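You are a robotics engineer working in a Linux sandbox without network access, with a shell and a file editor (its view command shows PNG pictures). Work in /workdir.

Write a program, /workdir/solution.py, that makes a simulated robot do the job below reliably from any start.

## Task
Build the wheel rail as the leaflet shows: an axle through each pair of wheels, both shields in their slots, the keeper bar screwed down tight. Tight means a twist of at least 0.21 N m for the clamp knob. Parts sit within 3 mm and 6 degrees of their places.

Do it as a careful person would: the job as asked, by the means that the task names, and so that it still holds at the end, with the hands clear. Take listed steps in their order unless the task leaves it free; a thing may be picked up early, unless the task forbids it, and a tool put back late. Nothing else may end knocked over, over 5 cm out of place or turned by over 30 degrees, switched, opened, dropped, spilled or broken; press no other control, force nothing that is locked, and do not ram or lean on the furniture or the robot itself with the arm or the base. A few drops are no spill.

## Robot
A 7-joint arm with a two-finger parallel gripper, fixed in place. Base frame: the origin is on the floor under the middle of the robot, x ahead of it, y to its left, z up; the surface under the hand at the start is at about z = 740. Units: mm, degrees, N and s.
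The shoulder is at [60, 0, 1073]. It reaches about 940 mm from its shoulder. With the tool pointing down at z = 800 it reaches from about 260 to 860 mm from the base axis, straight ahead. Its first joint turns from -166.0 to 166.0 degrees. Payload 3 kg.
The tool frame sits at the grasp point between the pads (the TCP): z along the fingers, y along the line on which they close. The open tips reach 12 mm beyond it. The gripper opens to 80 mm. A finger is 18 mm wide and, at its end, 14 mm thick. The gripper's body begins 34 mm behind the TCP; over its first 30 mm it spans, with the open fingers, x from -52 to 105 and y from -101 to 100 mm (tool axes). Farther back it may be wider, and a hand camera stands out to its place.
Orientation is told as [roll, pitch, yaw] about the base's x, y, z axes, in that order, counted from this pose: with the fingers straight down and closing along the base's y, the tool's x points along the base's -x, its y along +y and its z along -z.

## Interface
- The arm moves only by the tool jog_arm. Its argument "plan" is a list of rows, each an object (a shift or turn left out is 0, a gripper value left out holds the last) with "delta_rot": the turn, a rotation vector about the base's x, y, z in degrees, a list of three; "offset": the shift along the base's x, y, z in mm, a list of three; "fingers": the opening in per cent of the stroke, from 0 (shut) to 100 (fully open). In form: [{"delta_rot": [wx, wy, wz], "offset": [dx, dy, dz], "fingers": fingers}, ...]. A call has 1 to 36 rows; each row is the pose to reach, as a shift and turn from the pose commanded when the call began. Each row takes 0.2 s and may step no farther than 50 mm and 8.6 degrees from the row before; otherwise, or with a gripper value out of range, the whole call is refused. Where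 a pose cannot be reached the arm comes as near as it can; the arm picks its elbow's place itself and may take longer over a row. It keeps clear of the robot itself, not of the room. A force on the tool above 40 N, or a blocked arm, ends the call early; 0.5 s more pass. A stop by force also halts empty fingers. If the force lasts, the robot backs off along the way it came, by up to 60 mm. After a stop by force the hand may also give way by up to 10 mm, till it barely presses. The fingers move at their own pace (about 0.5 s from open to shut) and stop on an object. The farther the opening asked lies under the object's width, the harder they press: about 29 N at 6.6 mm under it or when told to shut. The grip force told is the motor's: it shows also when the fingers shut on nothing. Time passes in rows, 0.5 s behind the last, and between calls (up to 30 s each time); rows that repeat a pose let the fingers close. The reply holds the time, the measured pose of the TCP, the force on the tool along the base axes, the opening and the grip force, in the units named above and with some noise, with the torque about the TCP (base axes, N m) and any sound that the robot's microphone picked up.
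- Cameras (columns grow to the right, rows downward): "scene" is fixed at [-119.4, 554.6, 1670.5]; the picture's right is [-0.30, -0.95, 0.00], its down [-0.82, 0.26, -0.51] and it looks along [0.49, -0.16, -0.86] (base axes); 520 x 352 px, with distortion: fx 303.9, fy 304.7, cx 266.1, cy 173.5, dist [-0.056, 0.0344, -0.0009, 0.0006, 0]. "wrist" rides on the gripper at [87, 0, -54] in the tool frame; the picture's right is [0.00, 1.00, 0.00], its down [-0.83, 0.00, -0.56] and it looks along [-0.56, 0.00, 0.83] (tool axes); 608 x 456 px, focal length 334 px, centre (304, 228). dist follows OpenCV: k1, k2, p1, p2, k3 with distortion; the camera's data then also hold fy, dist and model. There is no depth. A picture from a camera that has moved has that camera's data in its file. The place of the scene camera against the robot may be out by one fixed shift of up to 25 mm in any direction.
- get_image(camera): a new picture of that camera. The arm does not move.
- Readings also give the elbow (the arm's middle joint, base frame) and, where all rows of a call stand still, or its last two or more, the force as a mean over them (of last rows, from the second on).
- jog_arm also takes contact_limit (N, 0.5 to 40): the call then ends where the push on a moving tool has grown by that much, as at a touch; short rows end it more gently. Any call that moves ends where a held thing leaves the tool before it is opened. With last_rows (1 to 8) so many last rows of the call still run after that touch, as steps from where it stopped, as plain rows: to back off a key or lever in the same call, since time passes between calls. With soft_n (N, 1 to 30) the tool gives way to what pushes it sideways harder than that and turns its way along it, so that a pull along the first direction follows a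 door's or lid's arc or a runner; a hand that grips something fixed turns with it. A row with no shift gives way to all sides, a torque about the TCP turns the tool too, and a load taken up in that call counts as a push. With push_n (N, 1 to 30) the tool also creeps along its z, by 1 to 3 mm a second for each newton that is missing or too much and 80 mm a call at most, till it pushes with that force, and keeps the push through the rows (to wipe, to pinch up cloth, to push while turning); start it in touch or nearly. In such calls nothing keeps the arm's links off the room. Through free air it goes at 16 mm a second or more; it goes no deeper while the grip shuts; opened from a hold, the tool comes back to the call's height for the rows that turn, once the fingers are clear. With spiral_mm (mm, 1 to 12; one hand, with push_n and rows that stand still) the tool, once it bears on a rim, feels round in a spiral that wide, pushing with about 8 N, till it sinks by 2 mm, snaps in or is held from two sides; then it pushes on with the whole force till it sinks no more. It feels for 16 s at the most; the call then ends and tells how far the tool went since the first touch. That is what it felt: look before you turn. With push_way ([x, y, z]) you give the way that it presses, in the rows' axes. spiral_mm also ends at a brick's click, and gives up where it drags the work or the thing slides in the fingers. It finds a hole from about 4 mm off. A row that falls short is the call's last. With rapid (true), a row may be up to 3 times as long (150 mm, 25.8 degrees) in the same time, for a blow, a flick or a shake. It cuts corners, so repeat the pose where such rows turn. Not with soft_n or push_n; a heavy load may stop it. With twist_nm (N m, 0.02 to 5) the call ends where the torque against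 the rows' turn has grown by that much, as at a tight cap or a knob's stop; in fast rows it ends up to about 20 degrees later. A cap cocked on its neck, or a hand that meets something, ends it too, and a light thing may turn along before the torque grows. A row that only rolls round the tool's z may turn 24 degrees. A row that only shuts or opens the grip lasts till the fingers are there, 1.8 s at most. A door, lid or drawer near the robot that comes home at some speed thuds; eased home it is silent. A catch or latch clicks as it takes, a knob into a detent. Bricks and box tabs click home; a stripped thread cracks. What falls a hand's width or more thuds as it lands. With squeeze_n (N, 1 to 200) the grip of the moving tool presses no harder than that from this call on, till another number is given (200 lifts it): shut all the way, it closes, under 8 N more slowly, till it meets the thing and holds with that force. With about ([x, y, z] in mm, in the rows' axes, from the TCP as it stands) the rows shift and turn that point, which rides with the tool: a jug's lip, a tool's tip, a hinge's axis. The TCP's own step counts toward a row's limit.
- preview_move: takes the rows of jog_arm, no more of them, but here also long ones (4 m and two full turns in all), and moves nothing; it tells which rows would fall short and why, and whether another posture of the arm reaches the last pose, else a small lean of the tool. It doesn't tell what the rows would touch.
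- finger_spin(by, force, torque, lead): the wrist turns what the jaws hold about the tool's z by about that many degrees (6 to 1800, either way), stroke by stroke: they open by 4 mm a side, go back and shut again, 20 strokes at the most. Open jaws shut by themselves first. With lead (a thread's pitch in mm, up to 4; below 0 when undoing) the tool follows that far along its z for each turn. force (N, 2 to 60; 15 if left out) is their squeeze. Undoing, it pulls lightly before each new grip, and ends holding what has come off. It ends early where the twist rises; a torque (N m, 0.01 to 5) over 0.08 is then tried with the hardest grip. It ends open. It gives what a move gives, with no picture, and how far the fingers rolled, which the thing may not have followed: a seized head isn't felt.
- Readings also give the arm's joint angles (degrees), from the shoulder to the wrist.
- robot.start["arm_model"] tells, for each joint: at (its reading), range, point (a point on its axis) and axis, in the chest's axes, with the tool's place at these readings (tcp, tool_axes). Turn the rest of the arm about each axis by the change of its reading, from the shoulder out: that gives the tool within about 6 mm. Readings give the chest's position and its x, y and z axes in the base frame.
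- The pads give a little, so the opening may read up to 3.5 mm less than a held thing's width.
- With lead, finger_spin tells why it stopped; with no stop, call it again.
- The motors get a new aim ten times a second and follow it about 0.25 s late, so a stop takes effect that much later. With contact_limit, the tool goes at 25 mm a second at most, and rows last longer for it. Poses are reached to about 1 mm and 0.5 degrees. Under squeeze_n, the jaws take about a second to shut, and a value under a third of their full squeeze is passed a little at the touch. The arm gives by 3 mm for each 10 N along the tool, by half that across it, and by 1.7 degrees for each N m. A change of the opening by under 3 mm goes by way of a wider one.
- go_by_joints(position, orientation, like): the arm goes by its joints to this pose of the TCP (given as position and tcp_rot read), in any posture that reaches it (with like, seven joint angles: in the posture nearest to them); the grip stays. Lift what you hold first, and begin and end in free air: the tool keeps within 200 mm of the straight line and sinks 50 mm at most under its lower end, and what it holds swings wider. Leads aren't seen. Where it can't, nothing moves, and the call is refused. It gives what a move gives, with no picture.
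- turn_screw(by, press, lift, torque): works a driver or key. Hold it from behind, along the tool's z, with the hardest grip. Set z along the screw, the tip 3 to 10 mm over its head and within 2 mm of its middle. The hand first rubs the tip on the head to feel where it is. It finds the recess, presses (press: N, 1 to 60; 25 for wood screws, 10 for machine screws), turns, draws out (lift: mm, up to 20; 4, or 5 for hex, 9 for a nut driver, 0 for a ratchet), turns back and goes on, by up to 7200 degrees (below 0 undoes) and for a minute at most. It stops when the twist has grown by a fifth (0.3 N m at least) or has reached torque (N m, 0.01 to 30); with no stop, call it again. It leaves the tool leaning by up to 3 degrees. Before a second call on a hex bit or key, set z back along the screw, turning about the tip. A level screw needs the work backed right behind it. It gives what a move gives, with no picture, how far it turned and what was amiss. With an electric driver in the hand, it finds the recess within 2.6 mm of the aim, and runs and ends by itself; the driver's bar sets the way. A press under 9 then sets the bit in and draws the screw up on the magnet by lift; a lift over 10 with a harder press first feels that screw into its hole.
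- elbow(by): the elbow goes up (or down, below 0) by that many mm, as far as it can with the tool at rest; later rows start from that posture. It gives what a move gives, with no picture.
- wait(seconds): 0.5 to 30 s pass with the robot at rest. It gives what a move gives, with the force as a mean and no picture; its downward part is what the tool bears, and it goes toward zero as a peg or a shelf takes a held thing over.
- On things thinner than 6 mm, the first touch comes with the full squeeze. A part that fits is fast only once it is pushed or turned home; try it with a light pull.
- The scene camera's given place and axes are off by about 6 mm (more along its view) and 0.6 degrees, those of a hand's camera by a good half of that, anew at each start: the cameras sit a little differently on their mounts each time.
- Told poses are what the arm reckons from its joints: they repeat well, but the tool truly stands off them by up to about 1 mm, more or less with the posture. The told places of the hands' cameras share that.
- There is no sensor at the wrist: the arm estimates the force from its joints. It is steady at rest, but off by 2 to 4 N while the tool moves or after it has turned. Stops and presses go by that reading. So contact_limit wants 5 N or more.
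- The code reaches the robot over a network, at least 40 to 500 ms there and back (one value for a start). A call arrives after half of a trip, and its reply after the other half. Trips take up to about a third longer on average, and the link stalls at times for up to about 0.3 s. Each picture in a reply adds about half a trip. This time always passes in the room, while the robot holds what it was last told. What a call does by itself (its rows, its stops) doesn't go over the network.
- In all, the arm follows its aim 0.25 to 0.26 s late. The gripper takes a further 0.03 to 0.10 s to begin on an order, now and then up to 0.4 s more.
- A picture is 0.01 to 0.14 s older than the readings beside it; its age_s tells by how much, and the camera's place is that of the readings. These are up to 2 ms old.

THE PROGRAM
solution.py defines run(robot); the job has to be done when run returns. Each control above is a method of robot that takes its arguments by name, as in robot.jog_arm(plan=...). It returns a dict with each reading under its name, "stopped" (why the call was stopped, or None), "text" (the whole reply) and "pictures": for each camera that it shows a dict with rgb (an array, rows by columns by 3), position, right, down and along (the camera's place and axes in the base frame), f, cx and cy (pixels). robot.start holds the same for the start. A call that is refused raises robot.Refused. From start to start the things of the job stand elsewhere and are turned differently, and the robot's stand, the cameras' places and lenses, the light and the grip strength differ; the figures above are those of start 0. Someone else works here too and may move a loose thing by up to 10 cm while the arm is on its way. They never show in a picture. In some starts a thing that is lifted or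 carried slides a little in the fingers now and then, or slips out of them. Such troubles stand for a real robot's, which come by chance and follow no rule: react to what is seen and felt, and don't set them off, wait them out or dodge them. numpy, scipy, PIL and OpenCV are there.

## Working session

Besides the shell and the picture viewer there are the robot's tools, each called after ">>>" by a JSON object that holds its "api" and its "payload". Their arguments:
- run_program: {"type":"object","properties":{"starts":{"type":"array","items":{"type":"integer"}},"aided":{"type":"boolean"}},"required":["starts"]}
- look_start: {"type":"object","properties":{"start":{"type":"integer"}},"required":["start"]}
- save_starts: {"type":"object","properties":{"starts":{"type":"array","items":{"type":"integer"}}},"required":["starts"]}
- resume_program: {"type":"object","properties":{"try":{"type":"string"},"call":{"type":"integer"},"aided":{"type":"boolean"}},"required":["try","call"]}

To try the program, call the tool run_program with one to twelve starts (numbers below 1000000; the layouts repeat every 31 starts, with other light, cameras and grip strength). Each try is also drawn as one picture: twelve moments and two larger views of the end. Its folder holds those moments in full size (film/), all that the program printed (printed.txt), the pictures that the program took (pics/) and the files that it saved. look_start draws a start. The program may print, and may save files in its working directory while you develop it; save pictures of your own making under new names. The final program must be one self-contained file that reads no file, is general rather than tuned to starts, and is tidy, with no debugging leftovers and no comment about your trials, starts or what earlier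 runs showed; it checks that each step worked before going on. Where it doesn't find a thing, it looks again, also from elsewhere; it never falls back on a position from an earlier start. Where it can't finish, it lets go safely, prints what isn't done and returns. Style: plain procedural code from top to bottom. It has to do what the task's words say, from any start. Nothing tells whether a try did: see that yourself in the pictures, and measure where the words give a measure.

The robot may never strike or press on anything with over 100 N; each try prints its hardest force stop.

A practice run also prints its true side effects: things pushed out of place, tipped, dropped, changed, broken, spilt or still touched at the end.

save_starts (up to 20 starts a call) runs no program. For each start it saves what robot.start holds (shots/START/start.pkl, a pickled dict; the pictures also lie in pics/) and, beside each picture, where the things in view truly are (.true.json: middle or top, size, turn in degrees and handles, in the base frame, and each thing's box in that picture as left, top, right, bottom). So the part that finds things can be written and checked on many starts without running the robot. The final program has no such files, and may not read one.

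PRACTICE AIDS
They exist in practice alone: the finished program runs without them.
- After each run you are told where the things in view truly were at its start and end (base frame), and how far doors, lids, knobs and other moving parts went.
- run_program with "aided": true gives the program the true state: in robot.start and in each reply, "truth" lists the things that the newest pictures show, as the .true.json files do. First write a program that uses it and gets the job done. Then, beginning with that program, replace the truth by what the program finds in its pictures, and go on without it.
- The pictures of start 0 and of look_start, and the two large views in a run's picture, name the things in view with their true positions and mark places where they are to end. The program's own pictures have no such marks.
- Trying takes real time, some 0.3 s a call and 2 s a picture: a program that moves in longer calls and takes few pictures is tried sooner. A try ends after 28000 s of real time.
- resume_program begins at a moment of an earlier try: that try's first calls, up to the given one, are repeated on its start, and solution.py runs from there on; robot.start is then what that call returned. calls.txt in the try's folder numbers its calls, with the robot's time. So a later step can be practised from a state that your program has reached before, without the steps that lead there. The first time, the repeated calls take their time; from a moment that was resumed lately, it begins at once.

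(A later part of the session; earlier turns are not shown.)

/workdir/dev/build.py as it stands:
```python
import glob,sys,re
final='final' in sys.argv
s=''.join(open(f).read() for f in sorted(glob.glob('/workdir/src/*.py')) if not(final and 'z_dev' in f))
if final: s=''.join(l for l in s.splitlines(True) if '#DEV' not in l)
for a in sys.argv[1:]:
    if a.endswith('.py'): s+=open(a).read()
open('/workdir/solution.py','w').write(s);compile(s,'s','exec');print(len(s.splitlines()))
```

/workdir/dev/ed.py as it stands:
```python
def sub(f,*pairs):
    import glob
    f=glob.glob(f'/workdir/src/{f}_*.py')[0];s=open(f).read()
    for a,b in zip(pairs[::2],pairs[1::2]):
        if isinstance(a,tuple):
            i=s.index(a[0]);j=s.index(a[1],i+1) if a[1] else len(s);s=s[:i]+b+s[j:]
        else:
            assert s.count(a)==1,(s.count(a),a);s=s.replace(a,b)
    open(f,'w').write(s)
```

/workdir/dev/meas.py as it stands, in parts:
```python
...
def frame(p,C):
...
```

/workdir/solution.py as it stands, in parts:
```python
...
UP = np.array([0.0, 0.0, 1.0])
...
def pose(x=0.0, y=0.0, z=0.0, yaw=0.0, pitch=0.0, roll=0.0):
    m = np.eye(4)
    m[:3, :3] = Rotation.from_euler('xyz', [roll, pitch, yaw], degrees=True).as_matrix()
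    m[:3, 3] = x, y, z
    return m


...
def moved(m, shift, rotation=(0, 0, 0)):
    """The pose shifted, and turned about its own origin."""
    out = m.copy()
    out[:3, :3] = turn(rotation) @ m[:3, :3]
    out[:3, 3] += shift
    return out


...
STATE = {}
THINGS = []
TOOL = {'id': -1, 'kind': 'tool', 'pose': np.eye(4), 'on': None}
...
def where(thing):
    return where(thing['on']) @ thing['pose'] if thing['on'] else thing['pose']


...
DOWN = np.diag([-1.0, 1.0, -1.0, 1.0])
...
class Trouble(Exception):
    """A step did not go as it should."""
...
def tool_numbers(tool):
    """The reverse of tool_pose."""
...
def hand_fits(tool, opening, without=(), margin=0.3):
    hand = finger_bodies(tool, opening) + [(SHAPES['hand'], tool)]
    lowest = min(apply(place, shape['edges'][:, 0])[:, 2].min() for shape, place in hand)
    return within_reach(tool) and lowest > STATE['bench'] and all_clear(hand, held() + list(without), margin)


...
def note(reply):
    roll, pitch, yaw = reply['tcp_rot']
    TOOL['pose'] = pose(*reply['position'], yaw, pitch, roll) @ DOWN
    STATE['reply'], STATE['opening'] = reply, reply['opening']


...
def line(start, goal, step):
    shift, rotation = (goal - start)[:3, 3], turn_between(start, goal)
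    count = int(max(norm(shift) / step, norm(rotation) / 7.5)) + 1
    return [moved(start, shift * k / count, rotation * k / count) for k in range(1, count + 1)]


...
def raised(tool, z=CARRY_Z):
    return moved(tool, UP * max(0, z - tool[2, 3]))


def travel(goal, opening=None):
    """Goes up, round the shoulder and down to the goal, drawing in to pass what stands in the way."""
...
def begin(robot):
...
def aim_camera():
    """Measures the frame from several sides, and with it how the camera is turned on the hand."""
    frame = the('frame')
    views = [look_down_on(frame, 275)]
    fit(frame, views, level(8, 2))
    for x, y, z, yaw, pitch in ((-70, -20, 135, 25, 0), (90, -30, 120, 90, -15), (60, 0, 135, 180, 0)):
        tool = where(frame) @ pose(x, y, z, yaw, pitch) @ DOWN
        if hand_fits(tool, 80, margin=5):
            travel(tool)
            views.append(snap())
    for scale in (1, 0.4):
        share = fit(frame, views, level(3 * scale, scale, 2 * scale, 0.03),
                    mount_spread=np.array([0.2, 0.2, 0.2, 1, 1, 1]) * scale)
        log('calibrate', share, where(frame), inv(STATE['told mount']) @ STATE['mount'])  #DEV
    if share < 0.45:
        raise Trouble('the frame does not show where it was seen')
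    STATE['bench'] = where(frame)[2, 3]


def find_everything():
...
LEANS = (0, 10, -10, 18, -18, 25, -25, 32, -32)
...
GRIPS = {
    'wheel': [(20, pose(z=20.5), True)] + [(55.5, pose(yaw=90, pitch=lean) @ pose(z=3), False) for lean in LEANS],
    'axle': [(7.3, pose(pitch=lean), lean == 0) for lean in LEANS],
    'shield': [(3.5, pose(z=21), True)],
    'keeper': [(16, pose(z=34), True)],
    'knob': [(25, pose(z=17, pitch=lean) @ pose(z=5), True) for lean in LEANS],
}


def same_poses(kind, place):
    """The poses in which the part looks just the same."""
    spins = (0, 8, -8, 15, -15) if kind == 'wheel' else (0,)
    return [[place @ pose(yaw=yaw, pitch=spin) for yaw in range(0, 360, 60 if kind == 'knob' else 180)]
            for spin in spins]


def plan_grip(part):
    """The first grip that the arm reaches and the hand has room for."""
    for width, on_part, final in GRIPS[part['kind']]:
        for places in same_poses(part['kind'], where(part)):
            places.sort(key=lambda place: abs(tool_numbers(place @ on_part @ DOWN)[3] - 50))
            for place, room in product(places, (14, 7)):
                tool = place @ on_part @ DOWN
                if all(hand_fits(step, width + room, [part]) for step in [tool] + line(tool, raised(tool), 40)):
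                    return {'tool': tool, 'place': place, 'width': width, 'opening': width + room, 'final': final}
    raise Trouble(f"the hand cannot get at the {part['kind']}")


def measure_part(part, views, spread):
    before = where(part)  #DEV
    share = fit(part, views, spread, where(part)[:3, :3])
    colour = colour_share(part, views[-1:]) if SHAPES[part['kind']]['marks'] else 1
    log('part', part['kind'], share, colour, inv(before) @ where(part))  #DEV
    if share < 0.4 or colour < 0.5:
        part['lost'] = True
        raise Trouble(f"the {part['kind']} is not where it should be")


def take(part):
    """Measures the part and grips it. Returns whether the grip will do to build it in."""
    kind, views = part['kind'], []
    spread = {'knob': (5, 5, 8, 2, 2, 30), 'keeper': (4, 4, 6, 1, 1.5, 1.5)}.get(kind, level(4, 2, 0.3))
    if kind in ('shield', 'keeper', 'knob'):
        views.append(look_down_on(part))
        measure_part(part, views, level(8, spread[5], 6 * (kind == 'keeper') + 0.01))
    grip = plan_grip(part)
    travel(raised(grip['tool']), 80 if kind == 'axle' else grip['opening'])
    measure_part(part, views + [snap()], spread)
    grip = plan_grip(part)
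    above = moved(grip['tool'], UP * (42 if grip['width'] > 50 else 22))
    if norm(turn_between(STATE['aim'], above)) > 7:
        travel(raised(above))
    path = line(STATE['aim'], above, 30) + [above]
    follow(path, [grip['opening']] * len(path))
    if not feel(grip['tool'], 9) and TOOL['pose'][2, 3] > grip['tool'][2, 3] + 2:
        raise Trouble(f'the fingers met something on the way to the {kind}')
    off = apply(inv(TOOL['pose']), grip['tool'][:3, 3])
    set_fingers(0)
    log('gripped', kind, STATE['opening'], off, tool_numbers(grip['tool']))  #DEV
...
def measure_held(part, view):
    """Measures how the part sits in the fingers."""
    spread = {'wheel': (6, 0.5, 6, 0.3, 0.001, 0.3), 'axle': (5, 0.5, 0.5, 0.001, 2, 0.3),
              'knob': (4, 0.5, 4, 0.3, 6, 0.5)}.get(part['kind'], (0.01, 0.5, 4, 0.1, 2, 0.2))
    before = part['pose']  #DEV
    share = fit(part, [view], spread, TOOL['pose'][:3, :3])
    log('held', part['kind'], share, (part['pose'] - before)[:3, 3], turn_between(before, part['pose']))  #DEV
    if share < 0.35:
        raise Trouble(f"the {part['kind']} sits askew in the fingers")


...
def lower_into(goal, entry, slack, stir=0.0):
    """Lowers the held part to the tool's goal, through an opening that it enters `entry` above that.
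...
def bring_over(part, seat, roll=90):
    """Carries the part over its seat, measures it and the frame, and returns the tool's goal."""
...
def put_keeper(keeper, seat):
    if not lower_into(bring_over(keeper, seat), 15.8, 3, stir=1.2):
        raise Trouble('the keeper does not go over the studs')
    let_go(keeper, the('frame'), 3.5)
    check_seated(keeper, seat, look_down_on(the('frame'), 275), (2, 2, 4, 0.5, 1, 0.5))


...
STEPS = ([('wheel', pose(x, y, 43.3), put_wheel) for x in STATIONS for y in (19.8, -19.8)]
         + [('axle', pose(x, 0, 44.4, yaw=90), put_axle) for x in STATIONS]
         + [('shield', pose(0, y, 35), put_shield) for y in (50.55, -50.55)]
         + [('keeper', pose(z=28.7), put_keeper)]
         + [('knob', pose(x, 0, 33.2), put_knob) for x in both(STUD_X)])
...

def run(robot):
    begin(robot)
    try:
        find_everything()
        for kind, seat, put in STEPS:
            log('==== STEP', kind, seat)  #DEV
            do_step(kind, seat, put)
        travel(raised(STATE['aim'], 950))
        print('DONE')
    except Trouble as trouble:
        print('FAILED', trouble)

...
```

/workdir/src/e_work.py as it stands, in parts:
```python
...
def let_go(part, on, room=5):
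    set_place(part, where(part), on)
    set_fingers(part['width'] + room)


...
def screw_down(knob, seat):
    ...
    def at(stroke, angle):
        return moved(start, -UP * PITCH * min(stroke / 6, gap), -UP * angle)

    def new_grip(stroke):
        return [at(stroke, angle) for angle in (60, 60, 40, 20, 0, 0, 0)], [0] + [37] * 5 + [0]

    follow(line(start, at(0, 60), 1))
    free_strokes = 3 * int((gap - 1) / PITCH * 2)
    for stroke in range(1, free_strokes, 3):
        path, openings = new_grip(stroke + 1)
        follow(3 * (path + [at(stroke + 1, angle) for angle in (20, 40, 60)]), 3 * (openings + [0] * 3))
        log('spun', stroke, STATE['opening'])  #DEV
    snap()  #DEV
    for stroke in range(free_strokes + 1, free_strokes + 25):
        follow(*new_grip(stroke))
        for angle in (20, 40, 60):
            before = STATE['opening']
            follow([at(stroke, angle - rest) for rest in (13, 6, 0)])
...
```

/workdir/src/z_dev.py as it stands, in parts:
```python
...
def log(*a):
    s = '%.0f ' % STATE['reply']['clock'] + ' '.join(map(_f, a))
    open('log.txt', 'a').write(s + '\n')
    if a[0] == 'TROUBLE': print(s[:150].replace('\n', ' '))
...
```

View /workdir/view/a.png

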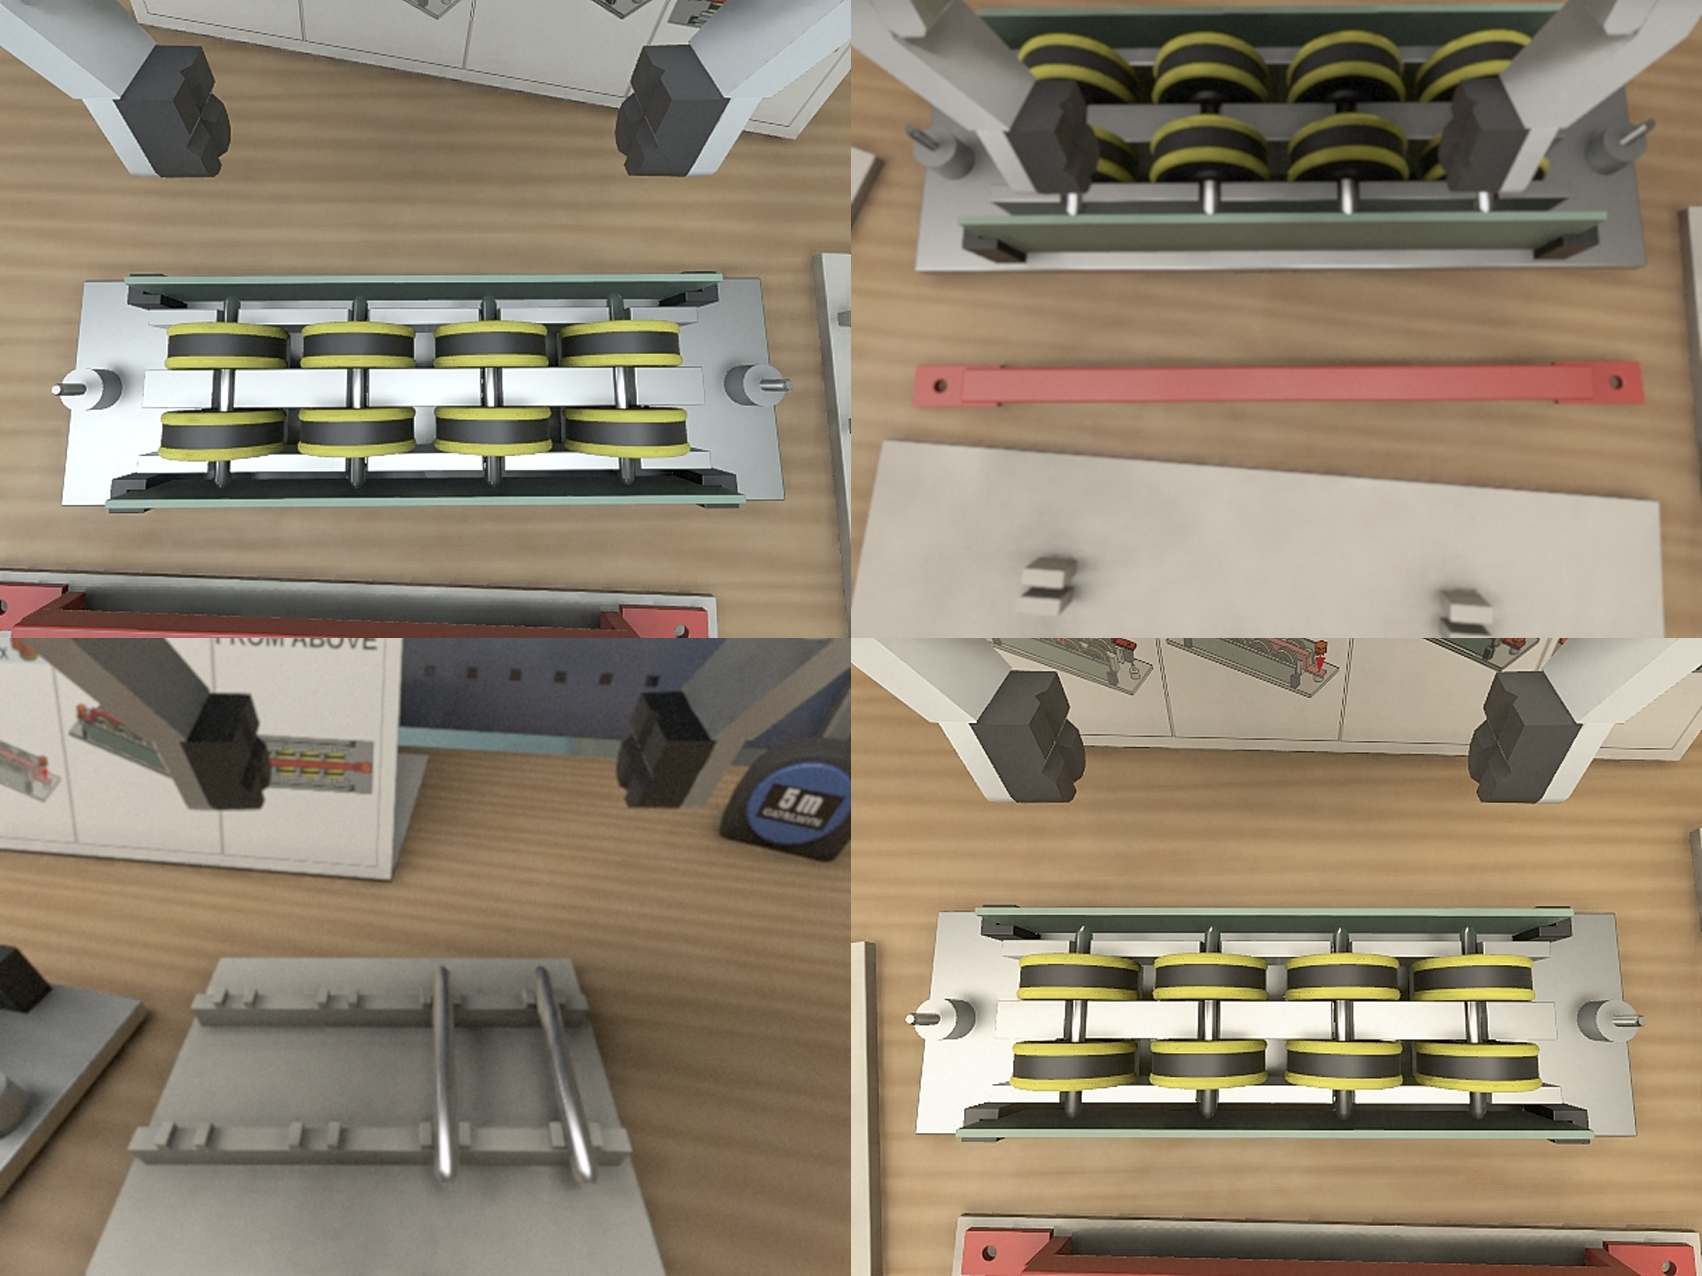

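```bash
cd /workdir && head -8 runs/014_start19/calls.txt | cut -c1-150; cat > /tmp/e.py <<'E'
exec(open('dev/ed.py').read())
sub('e',"(16, pose(z=34), True)","(16, pose(z=35.5), True)",
"""    'axle': [(7.3, pose(pitch=lean), lean == 0) for lean in LEANS],""","""    'axle': [(7.3, pose(), True)],""",
('def same_poses','def measure_part'),'''def same_poses(kind, place):
    """The upright poses in which the part looks just the same."""
    return [place @ pose(yaw=yaw) for yaw in range(0, 360, 60 if kind == 'knob' else 180)]


def plan_grip(part):
    """The first grip that the arm reaches and the hand has room for."""
    kind = part['kind']
    for (width, on_part, final), swing in product(GRIPS[kind], SWINGS[kind]):
        places = same_poses(kind, where(part) @ swing)
        places.sort(key=lambda place: abs(tool_numbers(place @ on_part @ DOWN)[3] - 50))
        for place, room in product(places, (14, 7)):
            tool = place @ on_part @ DOWN
            above = tool @ pose(z=-42 if width > 50 else -22)
            if all(hand_fits(step, width + room, [part]) for step in [tool, above] + line(above, raised(above), 40)):
                return {'tool': tool, 'above': above, 'place': place, 'width': width, 'opening': width + room,
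                        'final': final}
    raise Trouble(f'the hand cannot get at the {kind}')


''',
"""for lean in LEANS],
}
""","""for lean in LEANS],
}
# How the hand may swing with a grip: about a round part's axis, or so little that a part rocks along.
SWINGS = {
    'wheel': [pose(pitch=lean) for lean in (0, 8, -8, 15, -15)],
    'axle': [pose(roll=lean) for lean in LEANS],
    'shield': [pose()],
    'keeper': [pose(roll=lean) for lean in (0, 2, -2, 4, -4)],
    'knob': [pose()],
}
""",
"""    travel(raised(grip['tool']), 80""","""    travel(raised(grip['above']), 80""",
"""    above = moved(grip['tool'], UP * (42 if grip['width'] > 50 else 22))
""","""    above = grip['above']
""",
"colour < 0.5","colour < 0.3",
"lower_into(bring_over(keeper, seat), 15.8, 3","lower_into(bring_over(keeper, seat @ pose(z=8)), 7.8, 3",
"""def run(robot):
    begin(robot)
    try:
        find_everything()
        for kind, seat, put in STEPS:
""","""def run(robot):
    try:
        if 'RESUME' in globals():
            resume(robot)
        else:
            begin(robot)
            find_everything()
        for kind, seat, put in STEPS[sum(bool(t.get('done')) for t in THINGS):globals().get('LAST', 99)]:
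""")
sub('d',"""    if share < 0.45:
        frame['lost']""","""    if share < 0.35:
        frame['lost']""")
open('src/z_dev.py','a').write('''def resume(robot):
    import base64
    d = _pk.loads(base64.b64decode(RESUME))
    STATE.update(d['state']); THINGS[:] = d['things']; STATE['robot'] = robot
    for t in THINGS:
        if t['on'] and t['on']['id'] == -1: t['on'] = TOOL
    note(robot.jog_arm(plan=[{}]))
''')
E
python /tmp/e.py; cat > dev/resume.py <<'E'
"""python dev/resume.py 014_start19 PIC [extra.py] -> builds solution.py, prints the call number"""
import sys,base64,os
run,n=sys.argv[1],int(sys.argv[2])
open('/tmp/res.py','w').write('RESUME=%r\n'%base64.b64encode(open(f'/workdir/runs/{run}/v{n:03d}.pkl','rb').read()))
os.system('python /workdir/dev/build.py /tmp/res.py '+' '.join(sys.argv[3:]))
import glob
L=[l for l in open(f'/workdir/runs/{run}/calls.txt') if 'get_image' in l and 'scene' not in l]
print(L[n-1-len(glob.glob(f'/workdir/runs/{run}/v*.pkl'))][:80])
E
python dev/resume.py 014_start19 60; grep 'pic 60' runs/014_start19/log.txt
```

```text
1 2.6 s jog_arm
2 2.6 s get_image
3 6.0 s jog_arm
4 6.1 s get_image
5 8.6 s jog_arm
6 8.7 s get_image
7 11.3 s jog_arm
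8 11.3 s get_image
1218
281 426.9 s get_image

423   pic 60
```

```bash
cd /workdir && python - <<'E'
s=open('dev/resume.py').read()
s=s[:s.index('print(L[')]+'''t=float([l for l in open(f'/workdir/runs/{run}/log.txt') if l.strip().endswith(f'pic {n}')][0].split()[0])
print(min(L,key=lambda l:abs(float(l.split()[1])-t)))
'''
open('dev/resume.py','w').write(s)
E
python dev/resume.py 014_start19 60
```

```text
1218
279 423.2 s get_image
```

>>> {"api": "resume_program", "payload": {"try": "014_start19", "call": 279}}

```text
start 19: the program ran to its end; ended at 787 s after 153 calls; force stops 0; side effects: none; picture: runs/015_start19/film.png
truly, at the start (base frame, mm): wheel rail frame middle [507.0, 417.0, 764.0], turned -46.0 degrees; rail wheel middle [197.0, 690.0, 779.0], turned -39.0 degrees; rail wheel middle [265.0, 634.0, 779.0], turned -39.0 degrees; rail wheel middle [237.0, 738.0, 779.0], turned -39.0 degrees; rail wheel middle [305.0, 682.0, 779.0], turned -39.0 degrees; rail wheel middle [276.0, 786.0, 779.0], turned -39.0 degrees; rail wheel middle [344.0, 731.0, 779.0], turned -39.0 degrees; rail wheel middle [315.0, 834.0, 779.0], turned -39.0 degrees; rail wheel middle [383.0, 779.0, 779.0], turned -39.0 degrees; steel axle middle [690.0, 235.0, 766.0], turned -48.0 degrees; steel axle middle [719.0, 203.0, 766.0], turned -48.0 degrees; steel axle middle [749.0, 170.0, 766.0], turned -48.0 degrees; steel axle middle [778.0, 137.0, 766.0], turned -48.0 degrees; side shield middle [325.0, 309.0, 768.0], turned -49.0 degrees; side shield middle [357.0, 337.0, 768.0], turned -49.0 degrees; keeper bar middle [390.0, 366.0, 764.0], turned -49.0 degrees
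truly, at the end (base frame, mm): wheel rail frame middle [507.0, 417.0, 764.0], turned -47.0 degrees; rail wheel middle [426.0, 472.0, 783.0], turned -47.0 degrees; rail wheel middle [455.0, 499.0, 783.0], turned -47.0 degrees; rail wheel middle [470.0, 426.0, 783.0], turned -47.0 degrees; rail wheel middle [499.0, 453.0, 783.0], turned -47.0 degrees; rail wheel middle [515.0, 380.0, 783.0], turned -47.0 degrees; rail wheel middle [543.0, 406.0, 783.0], turned -47.0 degrees; rail wheel middle [558.0, 333.0, 783.0], turned -47.0 degrees; rail wheel middle [587.0, 360.0, 783.0], turned -47.0 degrees; steel axle middle [484.0, 439.0, 784.0], turned -47.0 degrees; steel axle middle [528.0, 392.0, 784.0], turned -47.0 degrees; steel axle middle [573.0, 347.0, 784.0], turned -47.0 degrees; side shield middle [544.0, 451.0, 775.0], turned -47.0 degrees; side shield middle [471.0, 382.0, 775.0], turned -46.0 degrees; keeper bar middle [507.0, 416.0, 787.0], turned -46.0 degrees; clamp knob middle [629.0, 288.0, 784.0], turned -115.0 degrees
DONE
```

```bash
cd /workdir; grep -v '    \.' runs/015_start19/log.txt | grep -v ' pic \|spun' | cut -c1-130 | awk '/turned/{printf "%s/%s:%s,%s ",$3,$4,$5,$6;next}{print}'; grep -B1 spun runs/015_start19/log.txt | grep '  \.' | cut -c1-150
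```

```text
424 ==== STEP keeper [0.00 0.00 28.7 0.00 0.00 0.00]
425 part keeper 0.97 1.00 [0.04 0.15 -0.40 -0.00 -0.00 0.05]
429 part keeper 0.92 1.00 [-0.34 0.04 0.06 -0.13 -0.21 -0.00]
434 gripped keeper 16.00 [0.48 0.12 -0.12] [493.0 48.1 782.0 83.2 -0.19 0.16]
437 held keeper 0.99 [-0.00 -0.12 -0.30] [-0.00 -0.05 -0.07]
437 frame 0.92 [0.05 -0.04 0.00 0.00 0.00 -0.00]
438 entry [-0.41 -0.18 -10.6 -0.01 -0.04 -0.01]
444 lowered 1.20 -0.58
449 frame 0.86 [0.21 0.02 -0.00 -0.00 0.00 0.01]
449 part keeper 0.80 1.00 [0.41 0.15 0.37 0.05 -0.13 -0.04]
449 ==== STEP knob [-178.0 0.00 33.2 0.00 0.00 0.00]
452 part knob 0.91 1.00 [-0.21 -0.08 -0.00 -0.00 0.00 1.16]
455 part knob 0.80 1.00 [0.03 0.46 0.62 -0.04 0.18 -0.02]
460 gripped knob 24.80 [0.08 -0.14 -0.43] [606.1 3.19 770.9 51.1 0.16 -0.08]
466 held knob 0.61 [-0.68 -0.08 0.84] [0.01 1.46 0.01]
466 frame 0.69 [-0.31 0.23 -0.00 0.00 -0.00 -0.00]
467 entry [-0.31 -0.40 -7.67 0.10 0.07 0.17]
469 lowered 0.00 -0.63
25/20:24.80,0.07 25/40:24.80,-0.07 25/60:24.80,-0.05 26/20:24.80,-0.06 26/40:24.80,-0.09 26/60:24.80,-0.17 27/20:24.80,0.01 27/40:24.80,-0.01 27/60:24.80,-0.03 28/20:24.80,-0.20 28/40:24.80,-0.01 28/60:24.80,-0.19 29/20:24.80,-0.05 29/40:24.80,-0.03 29/60:24.80,-0.15 30/20:24.80,0.02 30/40:24.80,-0.01 30/60:24.80,-0.02 31/20:24.80,-0.02 31/40:24.80,-0.10 31/60:24.80,-0.08 32/20:24.80,-0.04 32/40:24.80,-0.09 32/60:24.80,-0.19 33/20:24.80,-0.02 33/40:24.80,-0.07 33/60:24.80,0.01 34/20:24.80,0.14 34/40:24.80,-0.11 34/60:24.80,-0.04 35/20:24.80,0.08 35/40:24.80,-0.12 35/60:24.80,-0.03 36/20:24.80,-0.07 36/40:25.00,0.48 36/60:28.20,0.22 618 released 0.01
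621 frame 0.79 [-0.21 -0.24 -0.00 0.00 -0.00 -0.19]
621 part knob 0.65 1.00 [-0.58 0.05 -0.17 -0.00 -0.00 1.37]
621 ==== STEP knob [178.0 0.00 33.2 0.00 0.00 0.00]
626 part knob 0.88 1.00 [-0.15 -0.12 -0.00 0.00 0.00 0.32]
628 part knob 0.85 1.00 [-0.42 0.63 -1.34 0.10 0.09 0.10]
633 gripped knob 25.00 [0.50 -0.37 0.36] [743.6 -0.49 761.6 55.1 0.01 -0.13]
639 held knob 0.58 [-0.16 -0.06 -0.94] [-0.01 2.20 0.03]
639 frame 0.74 [-1.29 -0.78 -0.00 -0.00 0.00 0.17]
640 entry [-0.17 -0.01 -8.32 -0.12 -0.09 0.07]
642 lowered 0.00 -0.18
28/20:24.80,-0.27 28/40:24.80,-0.11 28/60:24.80,0.09 29/20:24.80,-0.19 29/40:24.80,-0.23 29/60:24.80,-0.23 30/20:24.80,-0.18 30/40:24.80,-0.10 30/60:24.80,0.00 31/20:24.80,-0.41 31/40:24.80,-0.06 31/60:24.80,-0.16 32/20:24.80,-0.21 32/40:24.80,-0.05 32/60:24.80,-0.24 33/20:24.80,-0.17 33/40:24.80,-0.32 33/60:24.80,-0.13 34/20:24.80,-0.25 34/40:24.80,-0.22 34/60:24.80,-0.36 35/20:24.80,-0.19 35/40:24.80,-0.24 35/60:24.80,-0.04 36/20:25.00,0.01 36/40:25.00,0.25 36/60:28.40,0.34 782 released 0.11
786 frame 0.75 [1.27 0.63 0.00 0.00 -0.00 -0.20]
786 part knob 0.81 1.00 [0.28 0.14 1.58 0.00 0.00 1.18]
480     . 30  [384.6 544.4 802.0] [0.20 -1.60 0.63] [-0.02 0.10 -0.20] [-1.3, -3.1, 0.3] -0.13 24.80 20.00 [75, 38, -16, 107, 19, 35, -57] 
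489     . 30  [384.5 544.7 801.2] [0.10 -1.30 0.33] [0.00 0.00 0.20] [-2.9, -5.5, 3.3] -0.19 24.80 19.70 [75, 38, -16, 107, 19, 35, -57] 
497     . 30  [384.1 544.8 800.1] [-0.30 -1.20 -0.27] [-0.02 0.10 0.10] [-2.0, -5.0, 1.9] -0.06 24.80 20.40 [75, 38, -17, 107, 20, 35, -57] 
506     . 30  [384.3 544.8 799.6] [-0.10 -1.20 -0.27] [0.02 -0.10 -0.00] [-1.6, -5.4, 2.2] -0.07 24.80 20.10 [75, 38, -16, 107, 19, 35, -57] 
516     . 30  [384.2 545.0 799.6] [-0.20 -1.00 0.23] [0.10 0.02 0.20] [-3.6, -5.5, 2.5] -0.04 24.80 19.90 [75, 38, -16, 107, 19, 35, -57] 
524     . 30  [384.5 546.1 798.6] [0.10 0.10 -0.27] [0.12 -0.07 0.20] [-3.0, -4.9, 2.0] -0.01 24.80 19.40 [75, 39, -16, 107, 19, 35, -57] 
533     . 30  [384.8 546.0 798.3] [0.40 0.00 -0.07] [-0.02 0.10 0.00] [-3.7, -7.7, 4.6] -0.17 24.80 20.70 [75, 39, -16, 107, 19, 35, -57] 
542     . 30  [384.6 546.4 797.9] [0.20 0.40 0.03] [0.00 -0.00 0.10] [-2.8, -3.2, 2.3] 0.04 24.80 20.50 [75, 39, -16, 107, 20, 35, -57] 
653     . 30  [629.5 289.1 801.1] [0.20 0.60 0.33] [-0.19 -0.05 -0.00] [0.4, -0.8, -1.0] -0.12 24.80 20.60 [45, 40, -20, 105, 24, 38, -93] 
662     . 30  [629.6 289.1 800.4] [0.30 0.60 0.13] [-0.15 -0.24 -0.31] [0.1, 1.2, 0.6] -0.18 24.80 20.00 [45, 40, -20, 105, 24, 37, -92] 
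671     . 30  [629.2 289.4 799.5] [-0.10 0.90 -0.27] [-0.17 -0.14 -0.10] [1.9, 2.1, -0.8] -0.29 24.80 20.10 [45, 40, -19, 105, 24, 37, -93] 
680     . 30  [629.1 288.6 799.9] [-0.20 0.10 0.63] [0.17 0.14 -0.10] [-0.2, 1.8, 0.4] -0.05 24.80 19.90 [44, 40, -19, 105, 24, 37, -93] 
688     . 30  [629.3 287.9 798.8] [0.00 -0.60 0.03] [-0.22 0.05 0.10] [-1.2, -0.8, 0.5] -0.34 24.80 20.10 [45, 40, -19, 105, 24, 37, -93] 
697     . 30  [628.9 288.7 798.0] [-0.40 0.20 -0.27] [0.22 -0.05 -0.10] [-1.1, 0.2, -0.4] -0.01 24.80 20.00 [45, 40, -19, 105, 24, 37, -93] 
705     . 30  [629.2 288.3 797.6] [-0.10 -0.20 -0.17] [0.14 -0.17 0.19] [-1.4, -0.2, -0.5] -0.13 24.80 19.50 [45, 40, -19, 105, 24, 37, -93] 
714     . 30  [629.2 288.5 797.4] [-0.10 0.00 0.13] [0.05 -0.19 -0.01] [-0.5, 0.4, -1.7] -0.34 24.80 19.70 [45, 40, -19, 105, 25, 37, -93] 
724     . 30  [629.3 288.3 796.4] [0.00 -0.20 -0.37] [0.12 -0.07 0.10] [-0.8, -2.1, 0.6] -0.20 24.80 20.20 [45, 40, -19, 105, 25, 37, -93] 
```

View /workdir/runs/015_start19/film.png

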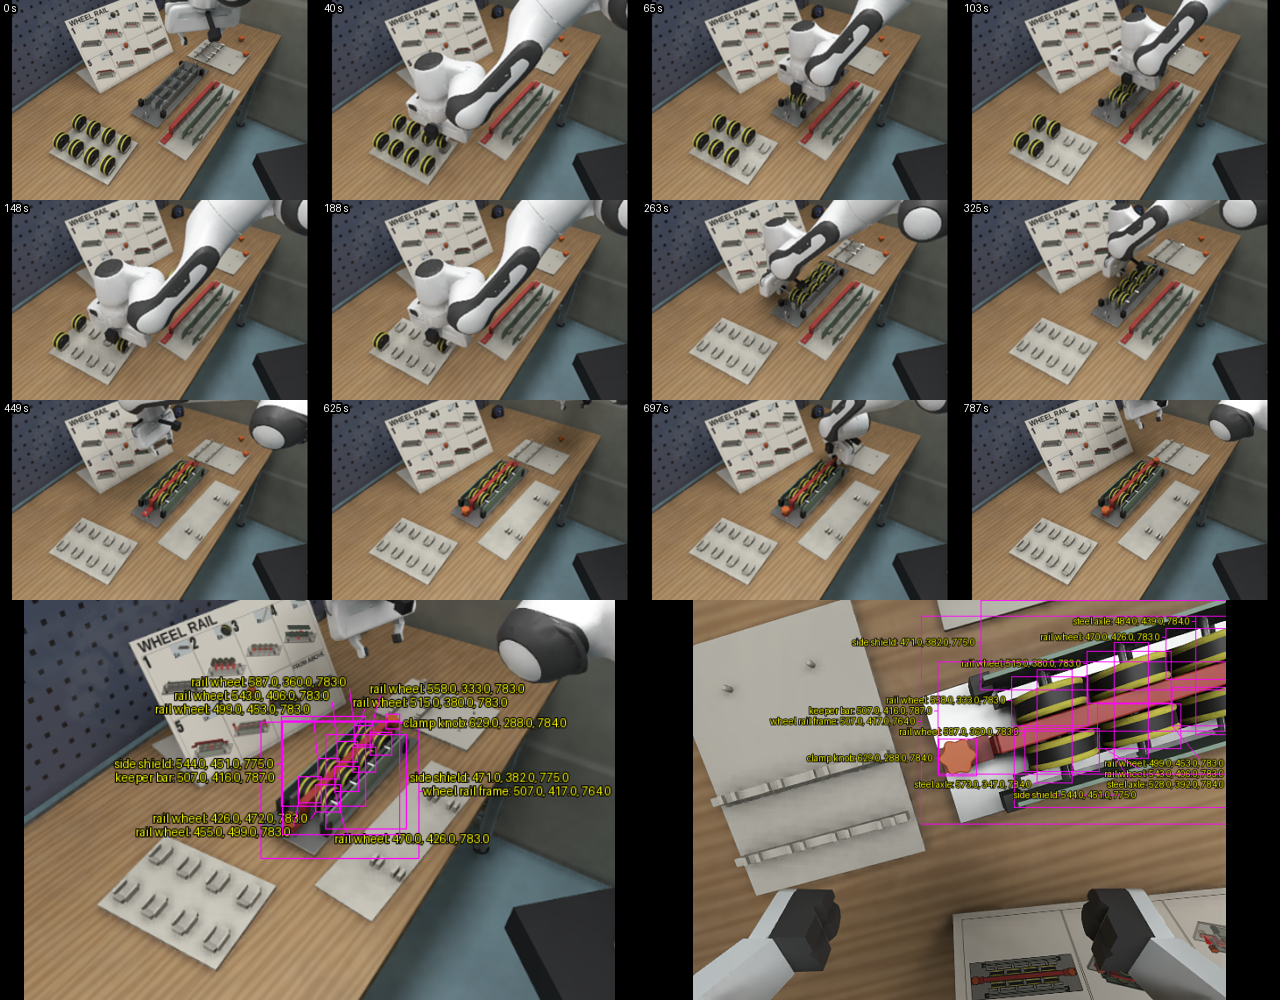

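```bash
cd /workdir && grep -ho "\['.*" runs/015_start19/log.txt runs/014*/log.txt | cut -c1-110 | sed 's/row [0-9]*//' | sort | uniq -c | sort -rn | head; cat > /tmp/e.py <<'E'
exec(open('dev/ed.py').read())
sub('e',"""    for stroke in range(1, free_strokes, 3):
""","""    if 'FAST' in globals(): return let_go(knob, frame, 12)  #DEV
    for stroke in range(1, free_strokes, 3):
""")
E
python /tmp/e.py; echo "FAST=1" > dev/fast.py; python dev/build.py dev/fast.py
```

```text
1219
```

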